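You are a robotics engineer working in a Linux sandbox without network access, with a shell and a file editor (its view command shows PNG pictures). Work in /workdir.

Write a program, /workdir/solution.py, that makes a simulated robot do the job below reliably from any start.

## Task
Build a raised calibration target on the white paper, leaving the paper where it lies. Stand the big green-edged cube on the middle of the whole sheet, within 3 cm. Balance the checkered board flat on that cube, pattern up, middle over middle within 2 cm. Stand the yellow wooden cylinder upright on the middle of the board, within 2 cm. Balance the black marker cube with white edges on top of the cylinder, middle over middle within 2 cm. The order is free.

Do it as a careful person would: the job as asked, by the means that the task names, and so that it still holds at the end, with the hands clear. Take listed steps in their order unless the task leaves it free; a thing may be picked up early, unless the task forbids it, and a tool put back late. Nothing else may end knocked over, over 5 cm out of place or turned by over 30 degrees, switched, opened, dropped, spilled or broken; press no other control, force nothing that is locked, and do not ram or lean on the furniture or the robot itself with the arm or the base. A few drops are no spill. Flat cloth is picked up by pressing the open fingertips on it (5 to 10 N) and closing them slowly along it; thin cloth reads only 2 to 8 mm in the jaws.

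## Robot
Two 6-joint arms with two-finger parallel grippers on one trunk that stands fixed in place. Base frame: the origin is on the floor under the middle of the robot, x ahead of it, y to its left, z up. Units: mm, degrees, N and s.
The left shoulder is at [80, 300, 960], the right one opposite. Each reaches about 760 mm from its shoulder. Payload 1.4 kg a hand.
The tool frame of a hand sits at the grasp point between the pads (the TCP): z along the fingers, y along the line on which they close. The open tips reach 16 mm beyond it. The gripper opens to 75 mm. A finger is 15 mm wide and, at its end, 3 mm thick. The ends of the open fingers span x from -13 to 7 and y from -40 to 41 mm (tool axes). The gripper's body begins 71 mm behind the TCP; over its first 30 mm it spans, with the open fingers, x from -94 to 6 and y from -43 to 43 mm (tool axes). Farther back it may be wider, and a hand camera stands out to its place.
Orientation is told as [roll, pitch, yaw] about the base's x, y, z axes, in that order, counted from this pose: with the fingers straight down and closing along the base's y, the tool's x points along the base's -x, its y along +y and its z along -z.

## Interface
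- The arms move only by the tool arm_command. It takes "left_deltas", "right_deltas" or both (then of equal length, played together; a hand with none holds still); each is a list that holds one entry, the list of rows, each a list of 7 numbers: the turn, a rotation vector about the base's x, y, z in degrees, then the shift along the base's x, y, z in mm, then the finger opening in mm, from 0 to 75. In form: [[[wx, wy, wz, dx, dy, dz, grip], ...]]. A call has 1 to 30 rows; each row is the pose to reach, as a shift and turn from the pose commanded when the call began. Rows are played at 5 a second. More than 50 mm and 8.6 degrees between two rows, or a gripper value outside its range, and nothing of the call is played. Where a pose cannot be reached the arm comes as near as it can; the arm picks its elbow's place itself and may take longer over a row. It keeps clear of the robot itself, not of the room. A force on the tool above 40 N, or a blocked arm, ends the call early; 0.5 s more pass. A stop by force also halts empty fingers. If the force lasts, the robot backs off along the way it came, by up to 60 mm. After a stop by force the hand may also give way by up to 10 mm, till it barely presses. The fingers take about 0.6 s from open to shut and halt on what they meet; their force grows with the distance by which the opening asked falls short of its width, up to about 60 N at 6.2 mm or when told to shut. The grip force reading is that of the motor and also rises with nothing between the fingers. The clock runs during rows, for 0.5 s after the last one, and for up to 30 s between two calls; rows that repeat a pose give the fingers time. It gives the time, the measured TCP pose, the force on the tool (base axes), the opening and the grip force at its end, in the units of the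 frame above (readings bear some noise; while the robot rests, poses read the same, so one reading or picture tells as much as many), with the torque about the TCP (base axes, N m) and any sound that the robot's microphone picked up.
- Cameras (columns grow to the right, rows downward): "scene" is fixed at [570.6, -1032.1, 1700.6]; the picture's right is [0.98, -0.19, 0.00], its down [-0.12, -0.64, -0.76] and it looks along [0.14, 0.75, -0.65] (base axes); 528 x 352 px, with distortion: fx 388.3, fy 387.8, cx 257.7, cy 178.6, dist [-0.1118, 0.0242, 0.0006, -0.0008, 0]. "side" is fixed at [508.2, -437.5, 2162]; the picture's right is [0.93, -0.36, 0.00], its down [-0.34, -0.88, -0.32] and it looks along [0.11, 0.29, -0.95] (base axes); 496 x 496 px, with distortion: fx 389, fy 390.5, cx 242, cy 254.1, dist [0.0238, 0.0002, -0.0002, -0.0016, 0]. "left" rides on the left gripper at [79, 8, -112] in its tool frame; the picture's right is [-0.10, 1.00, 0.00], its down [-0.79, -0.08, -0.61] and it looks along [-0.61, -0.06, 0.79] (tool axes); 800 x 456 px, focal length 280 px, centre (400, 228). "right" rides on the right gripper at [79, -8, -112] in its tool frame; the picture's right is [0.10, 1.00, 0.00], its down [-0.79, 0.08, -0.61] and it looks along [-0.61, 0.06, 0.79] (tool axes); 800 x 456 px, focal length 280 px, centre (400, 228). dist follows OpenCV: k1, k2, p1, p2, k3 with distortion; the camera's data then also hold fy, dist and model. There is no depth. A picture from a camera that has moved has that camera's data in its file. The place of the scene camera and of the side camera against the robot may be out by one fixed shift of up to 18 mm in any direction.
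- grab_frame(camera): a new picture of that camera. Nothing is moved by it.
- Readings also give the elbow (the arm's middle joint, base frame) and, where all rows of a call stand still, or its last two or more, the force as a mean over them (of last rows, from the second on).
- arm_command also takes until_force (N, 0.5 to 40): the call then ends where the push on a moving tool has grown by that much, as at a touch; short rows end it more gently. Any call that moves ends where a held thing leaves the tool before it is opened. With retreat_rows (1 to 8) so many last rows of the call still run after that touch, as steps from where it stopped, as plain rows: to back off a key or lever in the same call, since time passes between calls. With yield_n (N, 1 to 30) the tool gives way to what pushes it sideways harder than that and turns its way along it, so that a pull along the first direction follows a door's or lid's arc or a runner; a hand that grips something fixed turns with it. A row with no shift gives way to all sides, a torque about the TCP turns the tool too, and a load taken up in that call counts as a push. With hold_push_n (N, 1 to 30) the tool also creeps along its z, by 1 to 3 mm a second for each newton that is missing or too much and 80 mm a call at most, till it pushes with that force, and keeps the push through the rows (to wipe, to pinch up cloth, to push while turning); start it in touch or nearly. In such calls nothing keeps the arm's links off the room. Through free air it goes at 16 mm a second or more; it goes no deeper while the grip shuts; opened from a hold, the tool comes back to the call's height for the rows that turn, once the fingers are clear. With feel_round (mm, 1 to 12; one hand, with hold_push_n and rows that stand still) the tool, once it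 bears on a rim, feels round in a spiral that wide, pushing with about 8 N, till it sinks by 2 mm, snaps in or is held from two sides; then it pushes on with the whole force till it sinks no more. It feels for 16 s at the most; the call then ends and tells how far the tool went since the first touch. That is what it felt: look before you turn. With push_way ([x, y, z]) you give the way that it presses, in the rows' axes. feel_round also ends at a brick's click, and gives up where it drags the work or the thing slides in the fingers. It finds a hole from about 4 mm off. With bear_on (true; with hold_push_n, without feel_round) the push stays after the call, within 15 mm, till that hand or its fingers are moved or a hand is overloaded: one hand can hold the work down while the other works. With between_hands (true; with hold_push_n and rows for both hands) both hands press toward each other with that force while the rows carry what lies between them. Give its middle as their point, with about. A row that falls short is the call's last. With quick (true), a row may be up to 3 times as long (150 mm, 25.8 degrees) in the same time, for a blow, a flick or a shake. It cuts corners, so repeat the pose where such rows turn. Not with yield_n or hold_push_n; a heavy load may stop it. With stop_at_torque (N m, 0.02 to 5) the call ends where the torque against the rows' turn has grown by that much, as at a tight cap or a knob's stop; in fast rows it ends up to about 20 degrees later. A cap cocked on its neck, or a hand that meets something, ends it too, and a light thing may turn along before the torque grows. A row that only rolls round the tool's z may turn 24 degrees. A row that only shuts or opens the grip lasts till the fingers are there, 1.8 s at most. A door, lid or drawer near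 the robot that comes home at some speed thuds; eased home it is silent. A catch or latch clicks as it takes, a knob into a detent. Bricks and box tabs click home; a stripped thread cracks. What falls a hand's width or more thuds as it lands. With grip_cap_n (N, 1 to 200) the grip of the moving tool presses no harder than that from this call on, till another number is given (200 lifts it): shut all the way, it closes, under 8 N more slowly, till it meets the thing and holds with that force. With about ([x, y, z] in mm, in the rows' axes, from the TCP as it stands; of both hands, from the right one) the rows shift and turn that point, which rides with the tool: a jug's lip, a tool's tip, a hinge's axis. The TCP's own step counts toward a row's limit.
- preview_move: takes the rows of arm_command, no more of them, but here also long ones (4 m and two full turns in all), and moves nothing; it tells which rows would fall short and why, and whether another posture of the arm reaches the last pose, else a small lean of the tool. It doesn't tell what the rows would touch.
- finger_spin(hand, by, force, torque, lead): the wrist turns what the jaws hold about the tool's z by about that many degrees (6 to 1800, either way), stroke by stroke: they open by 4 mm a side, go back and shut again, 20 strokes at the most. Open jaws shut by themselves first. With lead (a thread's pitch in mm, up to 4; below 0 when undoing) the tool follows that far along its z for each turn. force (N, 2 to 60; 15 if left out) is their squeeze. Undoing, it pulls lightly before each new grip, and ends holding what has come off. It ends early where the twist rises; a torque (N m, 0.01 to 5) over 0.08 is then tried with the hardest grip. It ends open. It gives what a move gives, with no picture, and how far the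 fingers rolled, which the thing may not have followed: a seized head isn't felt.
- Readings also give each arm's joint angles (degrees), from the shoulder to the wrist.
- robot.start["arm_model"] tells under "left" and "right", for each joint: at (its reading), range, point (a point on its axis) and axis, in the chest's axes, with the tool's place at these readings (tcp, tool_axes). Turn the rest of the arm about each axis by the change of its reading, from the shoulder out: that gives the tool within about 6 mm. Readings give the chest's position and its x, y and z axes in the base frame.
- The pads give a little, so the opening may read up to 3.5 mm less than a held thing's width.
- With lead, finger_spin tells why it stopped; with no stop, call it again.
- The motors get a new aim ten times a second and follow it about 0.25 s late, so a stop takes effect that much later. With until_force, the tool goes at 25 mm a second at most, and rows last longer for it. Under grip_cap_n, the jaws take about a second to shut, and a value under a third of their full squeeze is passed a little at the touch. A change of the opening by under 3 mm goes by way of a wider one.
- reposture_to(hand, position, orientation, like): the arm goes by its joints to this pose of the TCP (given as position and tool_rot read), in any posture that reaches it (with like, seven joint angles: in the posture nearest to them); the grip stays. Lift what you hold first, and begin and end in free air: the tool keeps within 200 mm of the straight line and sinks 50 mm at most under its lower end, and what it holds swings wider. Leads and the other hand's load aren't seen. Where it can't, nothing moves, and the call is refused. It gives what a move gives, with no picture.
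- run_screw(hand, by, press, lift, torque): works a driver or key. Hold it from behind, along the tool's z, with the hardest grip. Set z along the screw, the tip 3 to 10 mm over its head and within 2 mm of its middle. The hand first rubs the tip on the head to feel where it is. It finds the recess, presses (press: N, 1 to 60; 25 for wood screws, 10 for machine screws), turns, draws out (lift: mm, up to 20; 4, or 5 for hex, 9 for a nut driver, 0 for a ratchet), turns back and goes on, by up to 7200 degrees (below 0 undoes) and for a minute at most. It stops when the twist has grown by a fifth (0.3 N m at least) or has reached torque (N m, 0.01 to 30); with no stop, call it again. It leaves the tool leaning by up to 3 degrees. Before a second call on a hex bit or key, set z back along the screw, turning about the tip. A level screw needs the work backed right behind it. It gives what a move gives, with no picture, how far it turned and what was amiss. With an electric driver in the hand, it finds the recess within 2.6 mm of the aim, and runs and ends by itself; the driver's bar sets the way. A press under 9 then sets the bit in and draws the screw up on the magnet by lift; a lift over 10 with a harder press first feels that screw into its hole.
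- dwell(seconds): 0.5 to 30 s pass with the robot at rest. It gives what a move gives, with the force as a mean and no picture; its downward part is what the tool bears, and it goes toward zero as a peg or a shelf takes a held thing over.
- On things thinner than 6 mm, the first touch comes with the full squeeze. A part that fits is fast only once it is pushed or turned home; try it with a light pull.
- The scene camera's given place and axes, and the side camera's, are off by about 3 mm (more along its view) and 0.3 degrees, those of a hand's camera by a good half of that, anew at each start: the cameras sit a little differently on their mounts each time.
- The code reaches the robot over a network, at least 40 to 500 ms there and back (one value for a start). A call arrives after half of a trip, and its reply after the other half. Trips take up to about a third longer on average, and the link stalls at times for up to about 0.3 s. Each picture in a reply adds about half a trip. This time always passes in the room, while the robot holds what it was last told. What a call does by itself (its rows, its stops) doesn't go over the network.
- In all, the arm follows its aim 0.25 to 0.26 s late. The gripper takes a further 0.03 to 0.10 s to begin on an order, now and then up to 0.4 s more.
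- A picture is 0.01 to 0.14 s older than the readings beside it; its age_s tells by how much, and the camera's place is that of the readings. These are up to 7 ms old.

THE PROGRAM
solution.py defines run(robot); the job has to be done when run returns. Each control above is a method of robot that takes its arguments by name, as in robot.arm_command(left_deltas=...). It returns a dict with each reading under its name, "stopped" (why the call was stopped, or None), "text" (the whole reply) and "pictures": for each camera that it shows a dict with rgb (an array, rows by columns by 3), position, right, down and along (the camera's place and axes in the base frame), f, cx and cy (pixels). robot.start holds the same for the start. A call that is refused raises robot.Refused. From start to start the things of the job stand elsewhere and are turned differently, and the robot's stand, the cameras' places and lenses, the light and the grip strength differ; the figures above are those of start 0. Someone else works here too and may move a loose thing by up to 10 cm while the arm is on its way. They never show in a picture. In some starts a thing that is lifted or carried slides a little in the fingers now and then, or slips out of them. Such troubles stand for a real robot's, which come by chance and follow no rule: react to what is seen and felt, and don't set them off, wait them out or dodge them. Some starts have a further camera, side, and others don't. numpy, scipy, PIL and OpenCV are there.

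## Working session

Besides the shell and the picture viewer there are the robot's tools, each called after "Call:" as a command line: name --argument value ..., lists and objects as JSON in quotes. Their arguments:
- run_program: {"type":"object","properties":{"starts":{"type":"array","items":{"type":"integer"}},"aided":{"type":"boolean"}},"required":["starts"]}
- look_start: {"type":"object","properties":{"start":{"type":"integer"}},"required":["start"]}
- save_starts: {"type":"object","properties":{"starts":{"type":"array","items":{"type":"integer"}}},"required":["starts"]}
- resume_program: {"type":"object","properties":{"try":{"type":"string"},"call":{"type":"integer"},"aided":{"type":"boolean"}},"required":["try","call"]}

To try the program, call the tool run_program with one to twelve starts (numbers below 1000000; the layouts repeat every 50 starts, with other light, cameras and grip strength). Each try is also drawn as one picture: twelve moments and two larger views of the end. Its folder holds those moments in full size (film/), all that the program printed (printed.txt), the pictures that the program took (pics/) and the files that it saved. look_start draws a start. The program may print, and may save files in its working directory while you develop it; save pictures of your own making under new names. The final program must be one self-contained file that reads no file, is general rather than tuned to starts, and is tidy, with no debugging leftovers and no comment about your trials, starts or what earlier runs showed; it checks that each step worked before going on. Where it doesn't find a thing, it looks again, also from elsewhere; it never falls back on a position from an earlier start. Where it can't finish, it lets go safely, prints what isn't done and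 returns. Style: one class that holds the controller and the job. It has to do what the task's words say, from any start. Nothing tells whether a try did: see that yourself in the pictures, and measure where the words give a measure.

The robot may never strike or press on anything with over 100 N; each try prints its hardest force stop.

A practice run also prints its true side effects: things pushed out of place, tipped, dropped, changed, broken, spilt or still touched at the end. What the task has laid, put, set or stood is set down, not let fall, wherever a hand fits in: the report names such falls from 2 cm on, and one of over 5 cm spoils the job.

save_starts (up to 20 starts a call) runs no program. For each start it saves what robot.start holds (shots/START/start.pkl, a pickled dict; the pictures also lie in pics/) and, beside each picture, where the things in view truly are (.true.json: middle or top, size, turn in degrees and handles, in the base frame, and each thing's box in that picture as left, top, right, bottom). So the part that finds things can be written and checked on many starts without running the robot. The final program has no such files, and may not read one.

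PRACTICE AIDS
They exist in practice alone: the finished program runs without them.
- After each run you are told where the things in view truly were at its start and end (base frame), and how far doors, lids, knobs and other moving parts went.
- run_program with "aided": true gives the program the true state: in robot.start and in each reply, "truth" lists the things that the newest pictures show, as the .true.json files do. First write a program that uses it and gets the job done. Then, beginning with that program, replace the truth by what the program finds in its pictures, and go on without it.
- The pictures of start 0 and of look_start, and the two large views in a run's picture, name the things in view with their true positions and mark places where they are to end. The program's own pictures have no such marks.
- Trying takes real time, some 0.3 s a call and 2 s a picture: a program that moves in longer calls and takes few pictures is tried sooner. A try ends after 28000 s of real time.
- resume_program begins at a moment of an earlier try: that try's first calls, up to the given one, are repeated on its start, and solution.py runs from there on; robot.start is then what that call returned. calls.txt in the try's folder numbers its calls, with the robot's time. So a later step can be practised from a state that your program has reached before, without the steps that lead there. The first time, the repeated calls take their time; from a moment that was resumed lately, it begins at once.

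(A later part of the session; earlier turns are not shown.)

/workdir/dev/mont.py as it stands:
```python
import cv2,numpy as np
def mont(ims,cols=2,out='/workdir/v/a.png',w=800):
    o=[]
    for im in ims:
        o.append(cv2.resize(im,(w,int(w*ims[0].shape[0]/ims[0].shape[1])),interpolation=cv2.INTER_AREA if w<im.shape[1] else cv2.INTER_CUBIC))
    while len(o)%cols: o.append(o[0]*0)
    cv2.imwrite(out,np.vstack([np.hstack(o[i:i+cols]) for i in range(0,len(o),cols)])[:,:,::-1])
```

```bash
cd /workdir; ls runs/050_start707; cat runs/050_start707/printed.txt | head -50; grep -n "" runs/050_start707/log.txt | sed -n 1,400p | cut -c1-220 | tail -150
```

```text
calls.txt
film
film.png
log.txt
look00.jpg
look00.pkl
look01.jpg
look01.pkl
look02.jpg
look02.pkl
look03.jpg
look03.pkl
look04.jpg
look04.pkl
look05.jpg
look05.pkl
look06.jpg
look06.pkl
look07.jpg
look07.pkl
look08.jpg
look08.pkl
look09.jpg
look09.pkl
look10.jpg
look10.pkl
look11.jpg
look11.pkl
look12.jpg
look12.pkl
look13.jpg
look13.pkl
look14.jpg
look14.pkl
look15.jpg
look15.pkl
look16.jpg
look16.pkl
look17.jpg
look17.pkl
look18.jpg
look18.pkl
look19.jpg
look19.pkl
look20.jpg
look20.pkl
look21.jpg
look21.pkl
look22.jpg
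look22.pkl
look23.jpg
look23.pkl
look24.jpg
look24.pkl
look25.jpg
look25.pkl
look26.jpg
look26.pkl
look27.jpg
look27.pkl
look28.jpg
look28.pkl
look29.jpg
look29.pkl
look30.jpg
look30.pkl
look31.jpg
look31.pkl
look32.jpg
look32.pkl
look33.jpg
look33.pkl
look34.jpg
look34.pkl
look35.jpg
look35.pkl
look36.jpg
look36.pkl
look37.jpg
look37.pkl
look38.jpg
look38.pkl
look39.jpg
look39.pkl
look40.jpg
look40.pkl
look41.jpg
look41.pkl
look42.jpg
look42.pkl
look43.jpg
look43.pkl
look44.jpg
look44.pkl
look45.jpg
look45.pkl
look46.jpg
look46.pkl
look47.jpg
look47.pkl
look48.jpg
look48.pkl
look49.jpg
look49.pkl
look50.jpg
look50.pkl
look51.jpg
look51.pkl
look52.jpg
look52.pkl
look53.jpg
look53.pkl
look54.jpg
look54.pkl
look55.jpg
look55.pkl
look56.jpg
look56.pkl
look57.jpg
look57.pkl
look58.jpg
look58.pkl
look59.jpg
look59.pkl
look60.jpg
look60.pkl
moves.pkl
pics
printed.txt
solution.py
Setback: the left hand is held up.
offsets [10.8  4.9  4.1  0.8]
60:[60 126s]    glide r miss [ 6.6 -0.9  5.   0.1 -1.7 -0.1] F [ 5.  0. -0.] w 75.0 at [ 544. -253.  882.] el 98
61:[61 128s]    glide r miss [ 6.1 -0.3  3.7 -0.1 -1.9 -0.2] F [ 2. -0.  1.] w 75.0 at [ 544. -253.  882.] el 98
62:[62 130s]    glide r miss [ 4.8 -0.4  4.2 -0.2 -1.3 -0.3] F [-0. -0.  2.] w 75.0 at [ 544. -253.  882.] el 98
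63:[63 131s]    glide r miss [ 4.8 -0.8  3.6 -0.1 -1.3 -0.1] F [1. 0. 3.] w 75.0 at [ 544. -253.  882.] el 98
64:[64 131s] look19 r  pap[-10.7  -3.8   0.5] boa[-13.3  -4.1  -0.1] gre[-11.2  -3.3   0.4] blu[-11.4  -5.   -0.2]
65:[65 134s]    glide r miss [-3.2 -0.5 -4.8  0.4  0.8  0.5] F [-4. -0.  1.] w 75.0 at [ 555. -253.  889.] el 96
66:[66 136s]    glide r miss [-3.   0.2 -2.5  0.1  0.9  0.1] F [ 0. -1. -2.] w 75.0 at [ 555. -253.  939.] el 88
67:[67 139s]    travel r miss [-0.6 -0.9 -2.9  0.   0.3  0.3] F [-0. -0. -2.] w 75.0 at [ 456. -249.  981.] el 76
68:[68 139s] look20 r  pap boa[-13.   -3.9  -0. ] gre[-11.1  -3.5   0.4] mar[-10.8  -2.8  -0.1] blu[-11.3  -4.8  -0.2] edge 467.3
69:[68 139s] PLAN board direct right ease 0.73 pitch 69 heading 0 offsets [10.2  inf  inf  inf] grip [-59. -39.   0.]
70:[69 141s]    fingers r 52.0 52.0 0.1 [-0.1  0.1  0.7  0.2 -0.   0.1]
71:[70 146s]    travel r miss [-1.2  0.3 -2.2 -0.1 -0.  -0.1] F [-0. -0.  2.] w 52.0 at [ 405. -194.  947.] el 154
72:[71 146s] look21 r  pap boa[-13.3  -3.7   0. ] cyl[-11.6  -4.    0. ] blu[-11.4  -4.8  -0.2]
73:[72 149s]    glide r miss [-1.1 -0.8 -0.8 -0.1 -0.  -0.1] F [ 0. -0.  3.] w 52.0 at [ 405. -193.  887.] el 159
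74:[73 149s] look22 r  boa[-13.5  -3.7   0. ] cyl[-11.6  -4.    0. ] blu[-11.4  -4.9  -0.2]
75:[74 152s]    glide r miss [-1.   0.1 -1.1  0.2  0.2 -0.2] F [-2. -0.  3.] w 52.0 at [ 452. -194.  869.] el 150
76:[75 152s] look23 r  boa[-13.6  -3.8   0. ] cyl[-11.5  -4.1   0. ] blu[-11.4  -5.   -0.2]
77:[76 155s]    fingers r 0 17.4 49.7 [11.6  4.9 21.8  1.3 -5.1  0.2]
78:[77 158s]    glide r miss [-1.6 -1.1 -4.7 -0.1  1.   0.1] F [-1.  0. -0.] w 17.7 at [ 462. -187.  928.] el 148
79:[78 164s]    travel r miss [-3.1  0.1 -6.1 -0.4  0.9  0.1] F [-4. -3.  0.] w 17.7 at [638. 118. 960.] el 74
80:[79 164s] look24 r  pap[-11.1  -4.    0.5] gre[-11.3  -3.8   0.4] grip[0. 0. 0. 0. 0. 0.]
81:[80 168s]    travel l miss [ 2.  -0.7 -1.5  0.2  0.2  0. ] F [-5. -1. -4.] w 74.5 at [ 551.  267. 1093.] el 41
82:[81 168s] look25 l  pap[-11.1  -3.9   0.5] boa[-8.6 -6.6 -1.8]t1/1 gre[-11.3  -3.8   0.4] mar[-10.7  -2.9  -0.1] grip[ 5.9  0.2  0.4 -0.1  3.4  0.3] edge 466.6
83:[82 171s]    glide r miss [-1.8  0.7 -4.9 -0.4  0.5  0.1] F [ 2.  1. -1.] w 17.7 at [632. 116. 939.] el 75
84:[83 173s]    glide r miss [-0.6 -1.9 -4.2 -0.1  0.5  0.2] F [ 3.  2. -2.] w 17.7 at [632. 116. 939.] el 75
85:[84 175s]    glide r miss [-1.3 -0.3 -5.8 -0.4  0.5 -0.1] F [ 1. -0. -1.] w 17.7 at [632. 116. 939.] el 75
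86:[85 177s]    glide r miss [-0.7 -0.8 -7.4 -0.6  1.2  0.1] F [-2. -1. -0.] w 17.7 at [632. 116. 939.] el 75
87:[86 177s] look26 r  pap[-11.1  -3.9   0.5] gre[-11.3  -3.8   0.4] grip[0. 0. 0. 0. 0. 0.]
88:[87 179s]    travel l miss [ 0.3 -0.  -0.1  0.1 -0.1 -0.1] F [6. 1. 4.] w 74.5 at [ 550.  269. 1075.] el 52
89:[88 179s] look27 l  pap[-11.1  -3.7   0.5] boa[-9.3 -5.9 -0.9]t1/1 gre[-11.3  -3.8   0.4] mar[-10.7  -3.   -0.1] grip[-1.2 -0.5  0.2  0.1  0.   0. ] edge 466.6
90:[89 182s]    glide r miss [-0.7  0.9 -0.6 -0.2 -0.3  0.1] F [-0.  1.  2.] w 17.7 at [633. 116. 927.] el 74
91:[90 183s]    unload r miss [-0.9  1.4 -0.4  0.1  0.2  0.2] F [2. 2. 0.] w 17.7 at [632. 116. 927.] el 74
92:[91 185s]    fingers r 52.0 52.0 0.1 [ 0.6 -0.7  0.  -0.  -0.  -0.1]
93:[92 188s]    glide r miss [-0.   0.1 -2.  -0.1 -0.2 -0.1] F [ 4.  4. -2.] w 52.0 at [603.  64. 926.] el 94
94:[93 188s] look28 r  pap[-10.9  -3.9   0.5] gre[-10.1  -4.4   0.4] mar[-10.7  -3.1  -0.1]
95:[94 191s]    travel l miss [-0.3  0.9 -2.3 -0.   0.4 -0.1] F [-7.  2. -2.] w 74.5 at [ 600.  218. 1041.] el 42
96:[95 191s] look29 l  pap[-10.3  -4.4   0.6] boa[-10.7  -4.3   0.3] gre[-9.8 -4.7  0.4] mar[-10.2  -3.6  -0.1] cyl[-11.   -4.6   0. ]
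97:[95 191s] PLAN cylinder relay right ease 0.74 pitch 63 heading 23 offsets [10.5  5.3  inf  inf] grip [-7.2  0.  15.5]
98:[96 197s]    travel l miss [-0.5 -0.2 -0.1  0.1 -0.1  0. ] F [2. 0. 2.] w 74.5 at [ 301.  506. 1034.] el 105
99:[97 198s]    fingers r 75.0 75.2 0.2 [ 0.1  0.   0.1  0.   0.  -0. ]
100:[98 203s]    travel r miss [-1.9 -0.5  0.4 -0.3 -0.1  0.2] F [ 1.  0. -2.] w 75.2 at [678. -77. 992.] el 60
101:[99 203s] look30 r  pap[-10.3  -4.4   0.6] gre[-9.9 -4.9  0.4] cyl[-11.   -4.7  -0. ]
102:[100 208s]    glide r miss [-1.3 -1.6 -3.7 -0.   0.5 -0.1] F [0. 1. 2.] w 75.2 at [678. -77. 932.] el 70
103:[101 209s]    glide r miss [-2.1  0.8 -3.7 -0.2  0.3  0.2] F [-7. -3.  0.] w 75.2 at [678. -77. 932.] el 70
104:[102 211s]    glide r miss [ 1.4 -1.1  0.4 -0.   0.  -0.2] F [-7. -2. -0.] w 75.2 at [678. -77. 932.] el 69
105:[103 211s] look31 r  pap[-10.2  -4.5   0.6] gre[-10.   -4.8   0.4] cyl[-10.9  -4.7  -0. ] blu[-10.8  -5.4  -0.2]
106:[104 215s]    glide r miss [-0.5 -0.6 -1.9  0.1 -0.1  0. ] F [-8. -3.  0.] w 75.2 at [720. -59. 910.] el 48
107:[105 215s] look32 r  pap[-10.2  -4.5   0.6] gre[-10.   -4.6   0.4] cyl[-10.8  -4.6  -0. ]
108:[106 217s]    fingers r 0 34.5 59.8 [-0.3  0.4 -0.9 -0.1  0.5 -0. ]
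109:[107 220s]    glide r miss [ 0.8 -0.1 12.6  0.3 -1.  -0.1] F [-4. -2. -3.] w 34.5 at [720. -61. 939.] el 41
110:[108 224s]    travel r miss [-0.3 -0.4 -1.4 -0.2  0.2  0. ] F [4. 3. 0.] w 34.8 at [549. -38. 939.] el 85
111:[109 224s] look33 r  pap[-10.2  -4.4   0.6] gre[-10.   -4.5   0.4] cyl[-10.4  -3.7  -0.3]t0/1 blu[-11.   -5.5  -0.2] grip[-1.8 -0.9  1.3  0.1  0.1 -0.2]
112:[110 227s]    glide r miss [-0.3 -0.1 -1.  -0.5  0.2 -0.1] F [1. 0. 2.] w 34.8 at [547. -36. 918.] el 88
113:[111 227s] look34 r  pap[-10.2  -4.3   0.6] gre[-10.   -4.5   0.4] cyl[-10.2  -3.9  -0.6]t0/1 blu[-11.1  -5.6  -0.2] grip[ 0.   0.1  0.   0.   0.1 -0. ]
114:[112 231s]    glide r miss [ 0.8 -0.6  0.7  0.3 -0.3 -0.3] F [-1.  1.  2.] w 34.8 at [547. -37. 906.] el 90
115:[113 233s]    glide r miss [ 2.6  0.7  6.7  0.8 -1.3 -0.2] F [-1. -0.  4.] w 34.7 at [548. -37. 900.] el 90
116:[114 234s]    unload r miss [ 1.  -0.2  1.2  0.2 -0.3 -0.2] F [-4. -4.  0.] w 34.4 at [551. -37. 907.] el 90
117:[115 236s]    fingers r 75.0 75.2 0.0 [-1.1  0.9 -1.1 -0.1  0.2  0.2]
118:[116 239s]    glide r miss [-0.5  0.2 -1.8 -0.1 -0.  -0. ] F [ 4.  2. -1.] w 75.2 at [498. -21. 932.] el 96
119:[117 239s] look35 r  pap[-10.6  -4.9   0.6] gre[-10.3  -5.2   0.4] mar[-10.6  -3.8  -0.1] cyl[-9.5 -5.1 -0. ] blu[-11.7  -6.3  -0.2]
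120:[117 239s] PLAN cylinder direct left ease 1.08 pitch 76 heading 0 offsets [10.7  5.3  inf  inf] grip [0. 0. 8.]
121:[118 246s]    travel r miss [-2.1  2.8  0.6  0.   0.3  0.3] F [ 4. -1.  1.] w 75.2 at [ 297. -503. 1027.] el 105
122:[119 247s]    fingers l 75.0 74.5 0.1 [0. 0. 0. 0. 0. 0.]
123:[120 252s]    travel l miss [ 1.1  1.  -5.6  0.4  0.3 -0.2] F [-3.  4.  0.] w 74.5 at [514. -38. 975.] el 96
124:[121 252s] look36 l  pap[-10.6  -5.    0.6] gre[-10.3  -5.2   0.3] cyl[-9.6 -5.1 -0. ] blu[-11.6  -6.2  -0.2]
125:[122 256s]    glide l miss [ 5.3 -5.2 26.1 -3.4 -3.7  0.8] F [-1. -1.  5.] w 74.5 at [514. -38. 915.] el 100
126:[122 256s] Setback the left hand is held up
127:[123 262s]    travel l miss [-2.8 -1.3 -4.6 -0.1  0.1 -0.2] F [2. 2. 2.] w 74.5 at [ 301.  505. 1034.] el 106
128:[124 266s]    travel l miss [ 3.1 -0.5  0.4 -0.1 -0.2  0.4] F [-5.  2. -1.] w 74.5 at [ 617.  137. 1016.] el 53
129:[125 266s] look37 l  pap[-10.6  -4.9   0.6] boa[-11.   -4.7   0.3] gre[-10.3  -5.2   0.3] blu[-11.7  -6.2  -0.2]
130:[125 266s] PLAN cylinder direct left ease 1.06 pitch 67 heading 0 offsets [10.8  5.2  inf  inf] grip [0. 0. 8.]
131:[126 268s]    fingers l 75.0 74.5 0.1 [-0.3 -0.2  0.   0.1  0.  -0. ]
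132:[127 271s]    travel l miss [-1.4 -0.  -1.5  0.   0.2 -0.1] F [ 5. -4.  1.] w 74.5 at [516. -38. 982.] el 86
133:[128 271s] look38 l  gre[-10.3  -5.2   0.3] mar[-10.5  -3.8  -0. ] blu[-11.6  -6.2  -0.1]
134:[129 276s]    travel r miss [-0.6 -0.7 -1.   0.1  0.4 -0. ] F [ 1. -2.  2.] w 75.2 at [ 330. -241. 1081.] el 108
135:[130 276s] look39 r  pap[-10.6  -4.9   0.6] cyl[-10.1  -3.   -0. ] blu[-11.7  -6.1  -0.1]
136:[131 281s]    travel r miss [ 0.9 -1.2 -0.4 -0.1 -0.  -0.1] F [-2.  2. -3.] w 75.2 at [ 297. -504. 1028.] el 104
137:[131 281s] PLAN cylinder direct left ease 1.08 pitch 87 heading 0 offsets [10.8  5.2  inf  inf] grip [0. 0. 8.]
138:[132 282s]    fingers l 75.0 74.5 0.0 [-0.1  0.1  0.   0.  -0.   0. ]
139:[133 286s]    travel l miss [-0.3  0.4  1.8  0.1 -0.1  0. ] F [ 1. -0.  0.] w 74.5 at [485.   9. 965.] el 120
140:[134 286s] look40 l  gre[-10.3  -5.2   0.3] mar[-10.5  -3.7  -0. ] cyl[-10.4  -4.1  -0. ] blu[-11.6  -6.2  -0.1]
141:[135 289s]    glide l miss [-0.2 -0.8  0.  -0.2 -0.  -0. ] F [1. 1. 1.] w 74.5 at [485.   8. 905.] el 122
142:[136 289s] look41 l 
143:[137 292s]    glide l miss [-0.  -0.9 -1.7  0.3  0.4 -0.2] F [-3.  2.  2.] w 74.5 at [535.   8. 903.] el 112
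144:[138 292s] look42 l 
145:[139 295s]    fingers l 0 34.6 59.2 [-0.3  0.2 -2.3  0.7  0.   0. ]
146:[140 298s]    glide l miss [ 0.2  0.7 -3.2  0.   0.2  0. ] F [-0. -1. -3.] w 34.6 at [535.   8. 932.] el 111
147:[141 302s]    travel l miss [ 1.1  0.  -2.5 -0.1  0.  -0.2] F [ 1. -0.  3.] w 34.6 at [ 706.  120. 1010.] el 58
148:[142 302s] look43 l  cyl[-7.7 -0.9  1.8]t0/1 grip[-4.2 -1.3  1.6  0.   0.4 -0.3]
149:[143 307s]    travel r miss [ 0.4 -2.6 -2.7 -0.   0.5 -0.1] F [-7.  1. -4.] w 75.2 at [ 552. -171. 1106.] el 38
150:[144 307s] look44 r  pap[-10.5  -5.    0.6] boa[-11.   -4.8   0.2] gre[-10.3  -5.2   0.3] mar[-10.5  -3.7  -0. ] grip[0. 0. 0. 0. 0. 0.] edge 469.0
151:[145 312s]    glide l miss [ 0.1 -0.7 -3.7 -0.1  0.5 -0.1] F [1. 0. 1.] w 34.6 at [704. 121. 986.] el 62
152:[146 312s] look45 l  gre[-10.3  -5.2   0.3] cyl[-5.3 -2.4  5. ] grip[-4.  -0.2  3.3 -0.  -0.   0. ]
153:[147 318s]    glide l miss [ 1.1  0.5  7.1 -0.5 -1.8  0.5] F [ 3. -1.  4.] w 34.6 at [701. 120. 970.] el 65
154:[148 319s]    glide l miss [ 1.3  0.9  7.4 -0.9 -2.1  0.3] F [ 4. -2.  1.] w 34.6 at [701. 120. 970.] el 65
155:[149 321s]    glide l miss [ 1.4 -0.5  6.7 -0.7 -1.   0.2] F [-4.  2.  0.] w 34.6 at [701. 120. 970.] el 64
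156:[150 323s]    glide l miss [ 1.6 -1.   7.4 -0.5 -1.2 -0.2] F [0. 1. 1.] w 34.6 at [703. 119. 970.] el 64
157:[151 325s]    unload l miss [-0.1  0.5  1.1 -0.1 -0.2  0.3] F [-3.  1. -1.] w 34.6 at [704. 118. 977.] el 64
158:[152 328s]    fingers l 75.0 74.8 0.1 [ 0.2  1.6 -0.2 -0.   0.   0.1]
159:[153 330s]    glide l miss [ 0.1 -0.5 -1.5 -0.2  0.  -0.2] F [ 5. -4. -2.] w 74.8 at [650.  95. 978.] el 80
160:[154 330s] look46 l  gre[-10.2  -4.    0.3] cyl[-8.7 -3.6  0.3]
161:[154 330s] PLAN marker relay left ease 0.99 pitch 28 heading -40 offsets [10.8  5.2  3.   inf] grip [0. 0. 3.]
162:[155 336s]    travel r miss [-1.4  1.4 -0.7  0.1  0.   0.3] F [ 1. -2.  1.] w 75.2 at [ 297. -503. 1027.] el 105
163:[156 337s]    fingers l 75.0 74.8 0.1 [-0.1 -0.   0.1  0.  -0.  -0.1]
164:[157 342s]    travel l miss [-1.1 -0.4 -1.8  0.2  0.1 -0.1] F [ 7. -2.  3.] w 74.8 at [538. 182. 992.] el 51
165:[158 342s] look47 l  pap[-10.4  -4.7   0.6] boa[-10.6  -4.2   0.2] mar[-10.4  -3.5  -0. ] edge 465.9
166:[159 345s]    glide l miss [-1.1 -0.9 -3.  -0.2  0.1 -0. ] F [ 5. -2.  1.] w 74.8 at [538. 182. 932.] el 68
167:[160 345s] look48 l  pap[-10.4  -4.6   0.6] boa[-10.7  -4.4   0.3] gre[-10.2  -3.9   0.3] mar[-10.4  -3.5  -0. ] edge 466.1
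168:[161 348s]    glide l miss [-0.6 -0.5 -0.2  0.1  0.3  0.1] F [-6.  1. -1.] w 74.8 at [556. 166. 888.] el 66
169:[162 348s] look49 l  pap[-10.4  -4.7   0.6] gre[-10.2  -3.9   0.3] mar[-10.4  -3.6  -0. ] edge 466.5
170:[163 351s]    fingers l 0 49.3 58.5 [ 4.1 -1.   1.1 -0.2 -0.8  0. ]
171:[164 354s]    glide l miss [-0.4  1.3 -2.1  0.1  0.2  0.1] F [ 1.  0. -3.] w 49.3 at [560. 167. 919.] el 60
172:[165 357s]    travel l miss [-0.1 -0.1  0.5  0.2 -0.1 -0.1] F [ 7. -1. -0.] w 49.3 at [558. 185. 918.] el 65
173:[166 357s] look50 l  pap[-10.4  -4.6   0.6] mar[-10.5  -3.6   0.2]t0/1 blu grip[ 3.9 -1.1 -1.6  0.   0.3 -0.4]
174:[167 360s]    glide l miss [-0.8 -0.  -0.3 -0.1 -0.2  0. ] F [-0. -0.  0.] w 49.3 at [563. 186. 898.] el 68
175:[168 360s] look51 l  pap[-10.4  -4.6   0.6] mar[-9.8 -3.5 -0. ] blu grip[-0.  -0.  -0.1 -0.1 -0.1 -0.2]
176:[169 363s]    glide l miss [ 1.4 -0.3  1.4 -0.  -0.3 -0. ] F [ 0. -1.  3.] w 49.3 at [563. 186. 887.] el 69
177:[170 365s]    unload l miss [ 0.1 -0.5  0.8  0.  -0.1 -0. ] F [-1. -0.  0.] w 49.3 at [564. 186. 888.] el 69
178:[171 367s]    fingers l 75.0 75.0 0.1 [-0.1 -0.3 -0.1  0.   0.   0. ]
179:[172 370s]    glide l miss [-2.3  0.6 -3.   0.   0.4  0.1] F [ 3. -0.  0.] w 75.0 at [535. 185. 941.] el 71
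180:[173 370s] look52 l  pap[-10.5  -4.5   0.7] boa[-10.8  -4.3   0.3] gre[-10.3  -3.8   0.3] mar[-9.2 -3.2 -0.1] blu
181:[173 370s] PLAN marker direct left ease 0.99 pitch 76 heading 0 offsets [10.8  5.1  3.1  inf] grip [0. 0. 3.]
182:[174 371s]    fingers l 75.0 75.0 0.0 [-0.2 -0.1  0.2  0.  -0.  -0.1]
183:[175 375s]    travel l miss [-2.3 -0.4  0.3  0.3  0.2  0. ] F [1. 0. 2.] w 75.0 at [512. 184. 960.] el 134
184:[176 375s] look53 l  pap[-10.6  -4.4   0.7] gre[-10.3  -3.7   0.3] mar[-9.2 -3.3 -0. ] cyl[-8.1 -4.9  0.3] blu
185:[177 379s]    glide l miss [ 0.8  0.3 -1.4 -0.2  0.1 -0.1] F [0. 1. 2.] w 75.0 at [512. 184. 900.] el 137
186:[178 379s] look54 l 
187:[179 382s]    glide l miss [-2.   1.5 -0.7 -0.2  0.   0.1] F [-3.  0.  2.] w 75.0 at [561. 184. 888.] el 127
188:[180 383s]    glide l miss [-0.5 -1.6 -2.8  0.2  0.6 -0.2] F [-2.  1.  1.] w 75.0 at [561. 184. 888.] el 126
189:[181 385s]    glide l miss [-0.2  0.8  0.2  0.3 -0.1 -0. ] F [ 2. -3. -2.] w 75.0 at [561. 184. 888.] el 126
190:[182 385s] look55 l 
191:[183 388s]    fingers l 0 49.3 58.8 [-0.5 -0.1  1.   0.  -0.3 -0.1]
192:[184 390s]    glide l miss [ 0.3  1.5  1.4  0.  -0.   0.2] F [-1. -0. -4.] w 49.3 at [560. 184. 919.] el 125
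193:[185 395s]    travel l miss [-1.3  0.5  7.5 -0.1 -0.9 -0.2] F [ 1. -0.  1.] w 49.3 at [ 709.  117. 1066.] el 55
194:[186 395s] look56 l  mar[-10.2  -3.1   1.1] cyl[-8.  -4.5  0.3] grip[ 0.2 -1.  -0.5  0.1  0.2 -0.1]
195:[187 398s]    glide l miss [ 0.1  1.3 -0.8 -0.  -0.2  0.2] F [ 2. -1.  1.] w 49.3 at [ 710.  118. 1046.] el 60
196:[188 398s] look57 l  mar[-10.9  -3.    5.2] cyl[-8.2 -4.3  0.3] grip[-4.3 -0.1 -2.5  0.1 -9.8 -0. ]
197:[189 401s]    glide l miss [-0.3 -2.9 -0.9  0.1 -0.2 -0.5] F [-3.  0. -0.] w 49.3 at [ 711.  118. 1041.] el 48
198:[190 401s] look58 l  mar[-10.4  -3.8   4.7]t4/6 cyl[-8.3 -4.4  0.3] blu[-11.4  -5.8  -0.1] grip[-0.1  0.   0.1  0.  -0.  -0. ]
199:[191 404s]    glide l miss [ 0.4 -1.4  8.3 -0.3 -1.3  0.1] F [ 8. -2.  2.] w 49.3 at [ 711.  118. 1030.] el 52
200:[192 406s]    glide l miss [ 1.   0.6  7.2 -0.2 -0.9  0.1] F [-6.  1. -2.] w 49.3 at [ 711.  118. 1030.] el 51
201:[193 409s]    glide l miss [ 1.4 -2.5  6.3 -0.3 -1.2 -0.3] F [-1.  0.  1.] w 49.3 at [ 711.  118. 1030.] el 51
202:[194 410s]    unload l miss [ 1.1  0.3  1.1 -0.1 -0.4  0.1] F [ 5. -1.  1.] w 49.3 at [ 712.  116. 1036.] el 51
203:[195 413s]    fingers l 75.0 75.1 0.1 [ 0.1  0.3  0.   0.  -0.   0.1]
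204:[196 416s]    glide l miss [-0.3  0.6 -0.5  0.1  0.1 -0. ] F [ 5. -2.  1.] w 75.1 at [ 658.  132. 1056.] el 74
205:[197 416s] look59 l  mar[-7.9 -4.2  0.4] cyl[-8.  -4.5  0.2] blu[-11.1  -6.1  -0.1]
206:[198 419s]    travel l miss [-1.9  0.6  2.7 -0.1 -0.1  0.2] F [-2.  0. -3.] w 75.1 at [ 554.  153. 1123.] el 64
207:[199 419s] look60 l  boa[-10.1  -4.5   0.3] mar[-7.8 -4.7  0.3] cyl[-8.  -4.9  0.2] blu
208:[200 424s]    travel l miss [-2.3 -3.5 -1.9  0.1  0.2 -0.2] F [2. 1. 2.] w 75.1 at [ 301.  505. 1034.] el 106
209:[200 424s] END offsets [10.8  4.9  4.1  0.8]
```

```bash
cd /workdir/dev; cat load.py; python3 - <<'E'
import pickle
for k in (35,36,37,38,39,40):
    d=pickle.load(open(f'/workdir/runs/050_start707/look{k:02d}.pkl','rb'))
    print(k, list(d.keys()) if isinstance(d,dict) else type(d))
    break
E
cat devwrap.py | head -120
```

```text
import pickle,sys,glob,json,time,os
D=os.path.dirname(os.path.abspath(__file__)) if '__file__' in globals() else '/workdir/dev'
exec(compile(''.join(open(f).read() for f in sorted(glob.glob('/workdir/dev/p[0-9]_*.py'))),'/workdir/v/all.py','exec'))
open('/workdir/v/all.py','w').write(''.join(open(f).read() for f in sorted(glob.glob('/workdir/dev/p[0-9]_*.py'))))
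np.set_printoptions(precision=1,suppress=True,linewidth=170)
from mont import mont
def true_things(T):
    o={}
    for t in T:
        n={'calibration board':'board','marker cube':'marker','wooden cylinder':'cylinder','paper sheet':'paper','test cube':'green'}.get(t['name'])
        if n=='green' and t['size'][0]<50: n='blue' if t['size'][0]>35 else None
        if n=='paper':
            c=np.array(t['own_corners']); d=c[1]-c[0]+c[2]-c[3]; o[n]=shift(np.r_[t['centre'][:2],860.25])@about('z',bearing(d))
        elif n: o[n]=shift(t['centre'])@about('z',t.get('yaw',0))
    return o
def layout(n):
    T=[]
    for f in glob.glob(f'/workdir/shots/{n}/pics/*.true.json'):
        j=json.load(open(f)); T+=j if isinstance(j,list) else j.get('things',j.get('truth'))
    return true_things(T)
def draw(rgb,view,things):
    im=cv2.resize(rgb,None,fx=2,fy=2,interpolation=cv2.INTER_CUBIC)
    for n,p in things.items():
        for k,(ch,e) in enumerate(edge_sets(view,n,p)):
            if len(e):
                for u in project(view,e[:,:3])[0]: cv2.circle(im,(int(u[0]*2+1),int(u[1]*2+1)),1,(255,0,0) if k==0 else (0,0,255),-1)
    return im
class R: pass
def restore(f,k=None):
    if k is not None: f=f'/workdir/runs/{f}/look{k:02d}.pkl'
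    d=pickle.load(open(f,'rb')); b=TowerBuilder.__new__(TowerBuilder); b.__dict__.update(d['state']); r=R(); r.grab_frame=lambda camera:{'pictures':{camera:d['pic']}}; b.robot=r; b.note(b.reading) if 'measured' not in d['state'] else 0
    return b,d
def viewof(b,d):
    h=d['hand']; v=b.take_view(h); v['pose']=b.camera(h,b.joints(h),b.errors[h]); v['things']=b.scene(); return v
def crop(v,rgb,n,p,size=520,reach=4,label=''):
    u=project(v,carry_points(p,corners(n)))[0]; c=(u.min(0)+u.max(0))/2; h=np.ptp(u,axis=0).max()/2+14; z=size/2/h
    M=np.array([[z,0,size/2-z*c[0]],[0,z,size/2-z*c[1]]]); im=cv2.warpAffine(rgb,M,(size,size),flags=cv2.INTER_CUBIC)
    for ch,e in edge_sets(v,n,p):
        if len(e):
            f=match_edges(v,ch,e,reach)[0]; px=project(v,e[:,:3])[0]
            for q,o,nn in zip(px,f,e[:,3:5]):
                a=tuple((M@[*q,1]).round().astype(int).tolist()); cv2.circle(im,a,1,(0,0,255) if np.isfinite(o) else (255,0,0),-1)
                if np.isfinite(o): cv2.circle(im,tuple((M@[*(q+nn*o),1]).round().astype(int).tolist()),1,(0,255,0),-1)
    j=judge_pose(v,n,p); cv2.putText(im,'%s s%.2f m%.2f'%(label,j['share'],j['merit']),(4,size-8),0,.6,(255,0,255),2)
    return im
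35 ['state', 'hand', 'wanted', 'pic', 'truth']


import pickle, time, traceback
np.set_printoptions(precision=1,suppress=True,linewidth=200)
def true_things(T):
    o={}
    for t in T or []:
        n={'calibration board':'board','marker cube':'marker','wooden cylinder':'cylinder','paper sheet':'paper','test cube':'green'}.get(t['name'])
        if n=='green' and t['size'][0]<50: n='blue' if t['size'][0]>35 else None
        if n: o[n]=t
    return o
class Spy:
    def __init__(s,r): s.r=r; s.start=r.start; s.Refused=r.Refused; s.n=0; s.last=None
    def arm_command(s,**k): s.n+=1; return s.r.arm_command(**k)
    def reposture_to(s,**k): s.n+=1; return s.r.reposture_to(**k)
    def grab_frame(s,**k): s.n+=1; s.last=s.r.grab_frame(**k); return s.last
class Dev(TowerBuilder):
    def report(s): print('offsets',np.array([s.offset(n) for n in LAYERS]))
    log=[]; k=0
    def say(s,*a): print('[%d %.0fs]'%(s.robot.n,s.reading['time_s']),*a,file=open('log.txt','a'))
    def attempt(s,step,*a):
        def logged():
            try: return step(*a)
            except RuntimeError as e: s.say('Setback',e); raise
        return super().attempt(logged)
    def take_view(s,hand):
        s.view=super().take_view(hand)
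        return s.view
    def follow(s,hand,path,speed):
        q0=s.joints(hand); a0=arm_joints(inverse(FOOT[hand])@s.command[hand])
        try: super().follow(hand,path,speed)
        finally:
            s.log.append(dict(hand=hand,path=path,speed=speed,q0=q0,a0=a0,q=s.joints(hand),a=arm_joints(inverse(FOOT[hand])@s.command[hand]),held=s.held.get(hand),sag=s.sag[hand].copy(),raw=s.reading[hand+'_joint angles'],n=s.robot.n))
            pickle.dump(s.log,open('moves.pkl','wb'))
    def play(s,hand,poses,openings):
        t=super().play(hand,poses,openings)
        if t: s.say('TROUBLE',t,len(poses),[l for l in s.reading['text'].split('\n') if 'reach' in l or 'sound' in l or 'hear' in l])
        return t
    def restate(s,hand,pose):
        t=s.reading['time_s']; m=s.measured[hand]; super().restate(hand,pose); s.say('RESTATE',hand,'dt %.1f'%(s.reading['time_s']-t),'moved',step_between(m,s.measured[hand]),'dev',step_between(s.measured[hand],pose),s.reading['stopped'])
    def look(s,hand,*w):
        import copy
        state=copy.deepcopy({k:v for k,v in s.__dict__.items() if k not in ('robot','view','reading')}); state['reading']={k:v for k,v in s.reading.items() if k!='pictures'}
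        held=dict(s.held); seen=super().look(hand,*w); T=true_things(s.robot.last.get('truth')); sc=s.scene(); o=''
        for n in SIZE:
            if n in seen:
                o+=' '+n[:3]
                if n in T: o+=str(sc[n][:3,3]-T[n]['centre'])+('t%d/%s'%(tilt(likest(n,sc[n],np.eye(4))),T[n].get('tilt')) if T[n].get('tilt') else '')
        for h,(n,g) in s.held.items(): o+=' grip%s'%step_between(inverse(held[h][1]),inverse(g))
        if 'edge' in seen: o+=' edge %.1f'%s.edge
        pic=s.robot.last['pictures'][hand]; im=pic['rgb'].copy()
        for n,p in sc.items():
            for j,(ch,e) in enumerate(edge_sets(s.view,n,p)):
                for u in project(s.view,e[:,:3])[0] if len(e) else []: cv2.circle(im,(int(round(u[0])),int(round(u[1]))),0,((255,0,0) if n in seen else (0,0,255)),-1)
        cv2.putText(im,'%d %s'%(s.k,hand),(5,445),0,.7,(255,255,0),2)
        cv2.imwrite('look%02d.jpg'%s.k,im[:,:,::-1],[cv2.IMWRITE_JPEG_QUALITY,92])
        pickle.dump(dict(state=state,hand=hand,wanted=w,pic=pic,truth=T),open('look%02d.pkl'%s.k,'wb'))
        s.say('look%d'%s.k,hand[0],o); s.k+=1
        return seen
    def tell(s,tag,hand,tool):
        s.say('  ',tag,hand[0],'miss',step_between(tool,s.tool(hand)),'F',np.array(s.reading[hand+'_ft_force']).round(),'w',s.width(hand),'at',tool[:3,3].round(),'el %d'%s.joints(hand)[2])
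    def glide(s,hand,tool,speed): super().glide(hand,tool,speed); s.tell('glide',hand,tool)
    def relax(s,hand): t=s.tool(hand); super().relax(hand); s.tell('unload',hand,t)
    def travel(s,hand,goal,may_clear=True): super().travel(hand,goal,may_clear); s.tell('travel',hand,s.links(hand,goal)[-1])
    def set_fingers(s,hand,*o): t=s.tool(hand); super().set_fingers(hand,*o); s.say('   fingers',hand[0],o[-1],s.width(hand),s.reading[hand+'_grip_force'],step_between(t,s.tool(hand)))
    def plan_step(s,name):
        p=super().plan_step(name)
        if 'hand' not in p: s.say('NO PLAN',name); return p
        t=p['stroke'][0] if 'stroke' in p else p['tool']
        s.say('PLAN',p['name'],'pull' if 'stroke' in p else 'relay' if p.get('relay') else 'direct',p['hand'],'ease %.2f pitch %d heading %d'%(p['ease'],np.degrees(np.arccos(-t[2,2])),bearing(t[:3,2])),'offsets',np.array([s.offset(n) for n in LAYERS]),'grip',p['grip'][:3,3] if 'grip' in p else '')
        return p
def run(robot):
    b=Dev(Spy(robot))
    b.build()
    b.say('END offsets',np.array([b.offset(n) for n in LAYERS]))
```

Call:
run_program --starts '[800,801,802,803,804,805,806,807,808,809,810,811]'

```text
start 800: the program ran to its end; ended at 316 s after 144 calls; force stops 0; side effects: none; picture: runs/051_start800/film.png
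truly, at the start (base frame, mm): test cube middle [418.0, 218.0, 890.0], turned 4.0 degrees; workbench top top [764.0, -30.0, 860.0], turned -90.0 degrees; calibration board middle [426.0, -257.0, 869.0], turned -90.0 degrees; wooden cylinder middle [550.0, -310.0, 895.0], turned -117.0 degrees; marker cube middle [437.0, -31.0, 885.0], turned -5.0 degrees; test cube middle [673.0, -350.0, 880.0], turned -90.0 degrees; paper sheet middle [630.0, 20.0, 860.0], its own corners [[527.0, 163.0, 860.0], [517.0, -116.0, 861.0], [733.0, -123.0, 860.0], [743.0, 156.0, 861.0]], 100% lying open
truly, at the end (base frame, mm): test cube middle [631.0, 17.0, 890.0], turned 41.0 degrees; workbench top top [764.0, -30.0, 860.0], turned -90.0 degrees; calibration board middle [633.0, 19.0, 929.0], turned -96.0 degrees; wooden cylinder middle [635.0, 21.0, 973.0], turned -12.0 degrees; marker cube middle [638.0, 20.0, 1033.0], turned -25.0 degrees; test cube middle [673.0, -350.0, 880.0], turned -90.0 degrees
Done: the green cube is 3 mm from the middle of the paper.
Done: the checkered board is 3 mm from the middle of the green cube.
Done: the cylinder is 3 mm from the middle of the checkered board.
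Done: the marker cube is 1 mm from the middle of the cylinder.

start 801: the program ran to its end; ended at 331 s after 154 calls; force stops 0; side effects: none; picture: runs/051_start801/film.png
truly, at the start (base frame, mm): test cube middle [600.0, 204.0, 890.0], turned 48.0 degrees; workbench top top [764.0, -80.0, 860.0], turned -90.0 degrees; calibration board middle [481.0, -282.0, 869.0], turned -90.0 degrees; wooden cylinder middle [666.0, -239.0, 895.0], turned 23.0 degrees; marker cube middle [413.0, 80.0, 885.0], turned -168.0 degrees; test cube middle [664.0, -400.0, 880.0], turned -90.0 degrees; paper sheet middle [630.0, -30.0, 860.0], its own corners [[527.0, 113.0, 860.0], [517.0, -166.0, 861.0], [733.0, -173.0, 860.0], [743.0, 106.0, 861.0]], 100% lying open
truly, at the end (base frame, mm): test cube middle [632.0, -32.0, 890.0], turned 58.0 degrees; workbench top top [764.0, -80.0, 860.0], turned -90.0 degrees; calibration board middle [632.0, -32.0, 929.0], turned -89.0 degrees; wooden cylinder middle [632.0, -30.0, 973.0], turned 79.0 degrees; marker cube middle [635.0, -29.0, 1033.0], turned -156.0 degrees; test cube middle [664.0, -400.0, 880.0], turned -90.0 degrees
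Done: the green cube is 2 mm from the middle of the paper.
Done: the checkered board is 1 mm from the middle of the green cube.
Done: the cylinder is 3 mm from the middle of the checkered board.
Done: the marker cube is 3 mm from the middle of the cylinder.

start 802: the program ran to its end; ended at 267 s after 137 calls; force stops 0; side effects: none; picture: runs/051_start802/film.png
truly, at the start (base frame, mm): test cube middle [483.0, 290.0, 890.0], turned 101.0 degrees; workbench top top [764.0, -30.0, 860.0], turned -90.0 degrees; calibration board middle [481.0, -319.0, 869.0], turned -90.0 degrees; wooden cylinder middle [653.0, -178.0, 895.0], turned 151.0 degrees; marker cube middle [479.0, 11.0, 885.0], turned -169.0 degrees; test cube middle [667.0, -350.0, 880.0], turned -90.0 degrees; paper sheet middle [630.0, 20.0, 860.0], its own corners [[527.0, 163.0, 860.0], [517.0, -116.0, 861.0], [733.0, -123.0, 860.0], [743.0, 156.0, 861.0]], 100% lying open
truly, at the end (base frame, mm): test cube middle [632.0, 17.0, 890.0], turned 51.0 degrees; workbench top top [764.0, -30.0, 860.0], turned -90.0 degrees; calibration board middle [632.0, 18.0, 929.0], turned -81.0 degrees; wooden cylinder middle [637.0, 21.0, 973.0], turned 118.0 degrees; marker cube middle [641.0, 19.0, 1033.0], turned 156.0 degrees; test cube middle [667.0, -350.0, 880.0], turned -90.0 degrees
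Done: the green cube is 4 mm from the middle of the paper.
Done: the checkered board is 1 mm from the middle of the green cube.
Done: the cylinder is 7 mm from the middle of the checkered board.
Done: the marker cube is 2 mm from the middle of the cylinder.

start 803: the program ran to its end; ended at 280 s after 135 calls; force stops 0; side effects: none; picture: runs/051_start803/film.png
truly, at the start (base frame, mm): test cube middle [530.0, 232.0, 890.0], turned -151.0 degrees; workbench top top [764.0, -30.0, 860.0], turned -90.0 degrees; calibration board middle [494.0, -307.0, 869.0], turned -90.0 degrees; wooden cylinder middle [593.0, -169.0, 895.0], turned 71.0 degrees; marker cube middle [446.0, -8.0, 885.0], turned -11.0 degrees; test cube middle [658.0, -350.0, 880.0], turned -90.0 degrees; paper sheet middle [630.0, 20.0, 860.0], its own corners [[527.0, 163.0, 860.0], [517.0, -116.0, 861.0], [733.0, -123.0, 860.0], [743.0, 156.0, 861.0]], 100% lying open
truly, at the end (base frame, mm): test cube middle [629.0, 19.0, 890.0], turned 140.0 degrees; workbench top top [764.0, -30.0, 860.0], turned -90.0 degrees; calibration board middle [628.0, 20.0, 929.0], turned -72.0 degrees; wooden cylinder middle [630.0, 22.0, 973.0], turned 23.0 degrees; marker cube middle [632.0, 22.0, 1033.0], turned -25.0 degrees; test cube middle [658.0, -350.0, 880.0], turned -90.0 degrees
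Done: the green cube is 2 mm from the middle of the paper.
Done: the checkered board is 0 mm from the middle of the green cube.
Done: the cylinder is 4 mm from the middle of the checkered board.
Done: the marker cube is 0 mm from the middle of the cylinder.

start 804: the program ran to its end; ended at 310 s after 153 calls; force stops 0; side effects: none; picture: runs/051_start804/film.png
truly, at the start (base frame, mm): test cube middle [530.0, 264.0, 890.0], turned -136.0 degrees; workbench top top [764.0, -30.0, 860.0], turned -90.0 degrees; calibration board middle [440.0, -312.0, 869.0], turned -90.0 degrees; wooden cylinder middle [629.0, -268.0, 895.0], turned 130.0 degrees; marker cube middle [480.0, -4.0, 885.0], turned 137.0 degrees; test cube middle [661.0, -350.0, 880.0], turned -90.0 degrees; paper sheet middle [630.0, 20.0, 860.0], its own corners [[527.0, 163.0, 860.0], [517.0, -116.0, 861.0], [733.0, -123.0, 860.0], [743.0, 156.0, 861.0]], 100% lying open
truly, at the end (base frame, mm): test cube middle [631.0, 19.0, 890.0], turned 156.0 degrees; workbench top top [764.0, -30.0, 860.0], turned -90.0 degrees; calibration board middle [631.0, 20.0, 929.0], turned -80.0 degrees; wooden cylinder middle [637.0, 23.0, 973.0], turned 97.0 degrees; marker cube middle [640.0, 22.0, 1033.0], turned 156.0 degrees; test cube middle [661.0, -350.0, 880.0], turned -90.0 degrees
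Done: the green cube is 2 mm from the middle of the paper.
Done: the checkered board is 1 mm from the middle of the green cube.
Done: the cylinder is 9 mm from the middle of the checkered board.
Done: the marker cube is 1 mm from the middle of the cylinder.

start 805: the program ran to its end; ended at 306 s after 132 calls; force stops 0; side effects: none; picture: runs/051_start805/film.png
truly, at the start (base frame, mm): test cube middle [500.0, 190.0, 890.0], turned 19.0 degrees; workbench top top [714.0, -80.0, 860.0], turned -90.0 degrees; calibration board middle [387.0, -173.0, 869.0], turned -90.0 degrees; wooden cylinder middle [757.0, -225.0, 895.0], turned 161.0 degrees; marker cube middle [398.0, 104.0, 885.0], turned 91.0 degrees; test cube middle [664.0, -425.0, 880.0], turned -90.0 degrees; paper sheet middle [580.0, -30.0, 860.0], its own corners [[477.0, 113.0, 860.0], [467.0, -166.0, 861.0], [683.0, -173.0, 860.0], [693.0, 106.0, 861.0]], 100% lying open
truly, at the end (base frame, mm): test cube middle [582.0, -32.0, 890.0], turned 57.0 degrees; workbench top top [714.0, -80.0, 860.0], turned -90.0 degrees; calibration board middle [583.0, -32.0, 929.0], turned -88.0 degrees; wooden cylinder middle [584.0, -30.0, 973.0], turned 169.0 degrees; marker cube middle [585.0, -30.0, 1033.0], turned 114.0 degrees; test cube middle [664.0, -425.0, 880.0], turned -90.0 degrees
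truly, parts that move: clear button slides from 0 (shut) to 3 (open) mm: -0 at the start, -0 to -0 on the way, -0 at the end; capture button slides from 0 (shut) to 3 (open) mm: -0 at the start, -0 to -0 on the way, -0 at the end
Done: the green cube is 2 mm from the middle of the paper.
Done: the checkered board is 0 mm from the middle of the green cube.
Done: the cylinder is 3 mm from the middle of the checkered board.
Done: the marker cube is 1 mm from the middle of the cylinder.

start 806: the program ran to its end; ended at 276 s after 131 calls; force stops 0; side effects: none; picture: runs/051_start806/film.png
truly, at the start (base frame, mm): test cube middle [528.0, 220.0, 890.0], turned -108.0 degrees; workbench top top [764.0, -80.0, 860.0], turned -90.0 degrees; calibration board middle [444.0, -370.0, 869.0], turned -90.0 degrees; wooden cylinder middle [561.0, -341.0, 895.0], turned -126.0 degrees; marker cube middle [414.0, 159.0, 885.0], turned -23.0 degrees; test cube middle [670.0, -400.0, 880.0], turned -90.0 degrees; paper sheet middle [630.0, -30.0, 860.0], its own corners [[527.0, 113.0, 860.0], [517.0, -166.0, 861.0], [733.0, -173.0, 860.0], [743.0, 106.0, 861.0]], 100% lying open
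truly, at the end (base frame, mm): test cube middle [633.0, -31.0, 890.0], turned -123.0 degrees; workbench top top [764.0, -80.0, 860.0], turned -90.0 degrees; calibration board middle [630.0, -31.0, 929.0], turned -1.0 degrees; wooden cylinder middle [630.0, -29.0, 973.0], turned -166.0 degrees; marker cube middle [630.0, -29.0, 1033.0], turned -33.0 degrees; test cube middle [670.0, -400.0, 880.0], turned -90.0 degrees
Done: the green cube is 4 mm from the middle of the paper.
Done: the checkered board is 2 mm from the middle of the green cube.
Done: the cylinder is 2 mm from the middle of the checkered board.
Done: the marker cube is 1 mm from the middle of the cylinder.

start 807: the program ran to its end; ended at 443 s after 205 calls; force stops 0; side effects: none; picture: runs/051_start807/film.png
truly, at the start (base frame, mm): test cube middle [558.0, 283.0, 890.0], turned -120.0 degrees; workbench top top [864.0, 70.0, 860.0], turned -90.0 degrees; calibration board middle [583.0, -249.0, 869.0], turned -90.0 degrees; wooden cylinder middle [737.0, -51.0, 895.0], turned -26.0 degrees; marker cube middle [566.0, 170.0, 885.0], turned -40.0 degrees; paper sheet middle [730.0, 120.0, 860.0], its own corners [[627.0, 263.0, 860.0], [617.0, -16.0, 861.0], [833.0, -23.0, 860.0], [843.0, 256.0, 861.0]], 100% lying open; test cube middle [775.0, -250.0, 880.0], turned -90.0 degrees
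truly, at the end (base frame, mm): test cube middle [723.0, 119.0, 890.0], turned -130.0 degrees; workbench top top [864.0, 70.0, 860.0], turned -90.0 degrees; calibration board middle [722.0, 119.0, 929.0], turned -144.0 degrees; wooden cylinder middle [719.0, 114.0, 973.0], turned -58.0 degrees; marker cube middle [722.0, 114.0, 1033.0], turned -16.0 degrees
Setback: the cylinder is not in the fingers.
Done: the green cube is 10 mm from the middle of the paper.
Done: the checkered board is 1 mm from the middle of the green cube.
Done: the cylinder is 6 mm from the middle of the checkered board.
Done: the marker cube is 1 mm from the middle of the cylinder.

start 808: the program ran to its end; ended at 284 s after 145 calls; force stops 0; side effects: none; picture: runs/051_start808/film.png
truly, at the start (base frame, mm): test cube middle [537.0, 206.0, 890.0], turned 47.0 degrees; workbench top top [764.0, -30.0, 860.0], turned -90.0 degrees; calibration board middle [488.0, -312.0, 869.0], turned -90.0 degrees; wooden cylinder middle [717.0, -167.0, 895.0], turned 101.0 degrees; marker cube middle [447.0, 18.0, 885.0], turned 40.0 degrees; test cube middle [684.0, -350.0, 880.0], turned -90.0 degrees; paper sheet middle [630.0, 20.0, 860.0], its own corners [[527.0, 163.0, 860.0], [517.0, -116.0, 861.0], [733.0, -123.0, 860.0], [743.0, 156.0, 861.0]], 100% lying open
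truly, at the end (base frame, mm): test cube middle [630.0, 20.0, 890.0], turned -48.0 degrees; workbench top top [764.0, -30.0, 860.0], turned -90.0 degrees; calibration board middle [629.0, 21.0, 929.0], turned -72.0 degrees; wooden cylinder middle [630.0, 23.0, 973.0], turned 141.0 degrees; marker cube middle [632.0, 25.0, 1033.0], turned 32.0 degrees; test cube middle [684.0, -350.0, 880.0], turned -90.0 degrees
Done: the green cube is 1 mm from the middle of the paper.
Done: the checkered board is 0 mm from the middle of the green cube.
Done: the cylinder is 4 mm from the middle of the checkered board.
Done: the marker cube is 1 mm from the middle of the cylinder.

start 809: the program ran to its end; ended at 304 s after 130 calls; force stops 0; side effects: none; picture: runs/051_start809/film.png
truly, at the start (base frame, mm): test cube middle [585.0, 303.0, 890.0], turned 84.0 degrees; workbench top top [764.0, -30.0, 860.0], turned -90.0 degrees; calibration board middle [420.0, -353.0, 869.0], turned -90.0 degrees; wooden cylinder middle [549.0, -250.0, 895.0], turned 114.0 degrees; marker cube middle [403.0, -25.0, 885.0], turned -78.0 degrees; test cube middle [667.0, -350.0, 880.0], turned -90.0 degrees; paper sheet middle [630.0, 20.0, 860.0], its own corners [[527.0, 163.0, 860.0], [517.0, -116.0, 861.0], [733.0, -123.0, 860.0], [743.0, 156.0, 861.0]], 100% lying open
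truly, at the end (base frame, mm): test cube middle [632.0, 18.0, 890.0], turned 66.0 degrees; workbench top top [764.0, -30.0, 860.0], turned -90.0 degrees; calibration board middle [632.0, 19.0, 929.0], turned -80.0 degrees; wooden cylinder middle [635.0, 21.0, 973.0], turned 74.0 degrees; marker cube middle [638.0, 20.0, 1033.0], turned -114.0 degrees; test cube middle [667.0, -350.0, 880.0], turned -90.0 degrees
Done: the green cube is 1 mm from the middle of the paper.
Done: the checkered board is 0 mm from the middle of the green cube.
Done: the cylinder is 5 mm from the middle of the checkered board.
Done: the marker cube is 1 mm from the middle of the cylinder.

start 810: the program ran to its end; ended at 324 s after 159 calls; force stops 0; side effects: none; picture: runs/051_start810/film.png
truly, at the start (base frame, mm): test cube middle [429.0, 300.0, 890.0], turned 55.0 degrees; workbench top top [714.0, -80.0, 860.0], turned -90.0 degrees; calibration board middle [499.0, -292.0, 869.0], turned -90.0 degrees; wooden cylinder middle [739.0, -200.0, 895.0], turned 17.0 degrees; marker cube middle [405.0, -62.0, 885.0], turned 69.0 degrees; test cube middle [637.0, -400.0, 880.0], turned -90.0 degrees; paper sheet middle [580.0, -30.0, 860.0], its own corners [[477.0, 113.0, 860.0], [467.0, -166.0, 861.0], [683.0, -173.0, 860.0], [693.0, 106.0, 861.0]], 100% lying open
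truly, at the end (base frame, mm): test cube middle [583.0, -32.0, 890.0], turned 50.0 degrees; workbench top top [714.0, -80.0, 860.0], turned -90.0 degrees; calibration board middle [583.0, -31.0, 929.0], turned -88.0 degrees; wooden cylinder middle [586.0, -29.0, 973.0], turned 81.0 degrees; marker cube middle [586.0, -29.0, 1033.0], turned 122.0 degrees; test cube middle [637.0, -400.0, 880.0], turned -90.0 degrees
truly, parts that move: clear button slides from 0 (shut) to 3 (open) mm: -0 at the start, -0 to -0 on the way, -0 at the end; capture button slides from 0 (shut) to 3 (open) mm: -0 at the start, -0 to -0 on the way, -0 at the end
Done: the green cube is 1 mm from the middle of the paper.
Done: the checkered board is 1 mm from the middle of the green cube.
Done: the cylinder is 5 mm from the middle of the checkered board.
Done: the marker cube is 2 mm from the middle of the cylinder.

start 811: the program ran to its end; ended at 341 s after 161 calls; force stops 0; side effects: none; picture: runs/051_start811/film.png
truly, at the start (base frame, mm): test cube middle [597.0, 205.0, 890.0], turned -65.0 degrees; workbench top top [764.0, -30.0, 860.0], turned -90.0 degrees; calibration board middle [614.0, -288.0, 869.0], turned -90.0 degrees; wooden cylinder middle [657.0, -149.0, 895.0], turned -86.0 degrees; marker cube middle [436.0, 105.0, 885.0], turned 154.0 degrees; test cube middle [714.0, -373.0, 880.0], turned -90.0 degrees; paper sheet middle [630.0, 20.0, 860.0], its own corners [[527.0, 163.0, 860.0], [517.0, -116.0, 861.0], [733.0, -123.0, 860.0], [743.0, 156.0, 861.0]], 100% lying open
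truly, at the end (base frame, mm): test cube middle [633.0, 19.0, 890.0], turned -8.0 degrees; workbench top top [764.0, -30.0, 860.0], turned -90.0 degrees; calibration board middle [631.0, 19.0, 929.0], turned -8.0 degrees; wooden cylinder middle [632.0, 19.0, 973.0], turned -118.0 degrees; marker cube middle [634.0, 19.0, 1033.0], turned 156.0 degrees
Done: the green cube is 3 mm from the middle of the paper.
Done: the checkered board is 2 mm from the middle of the green cube.
Done: the cylinder is 3 mm from the middle of the checkered board.
Done: the marker cube is 1 mm from the middle of the cylinder.
```

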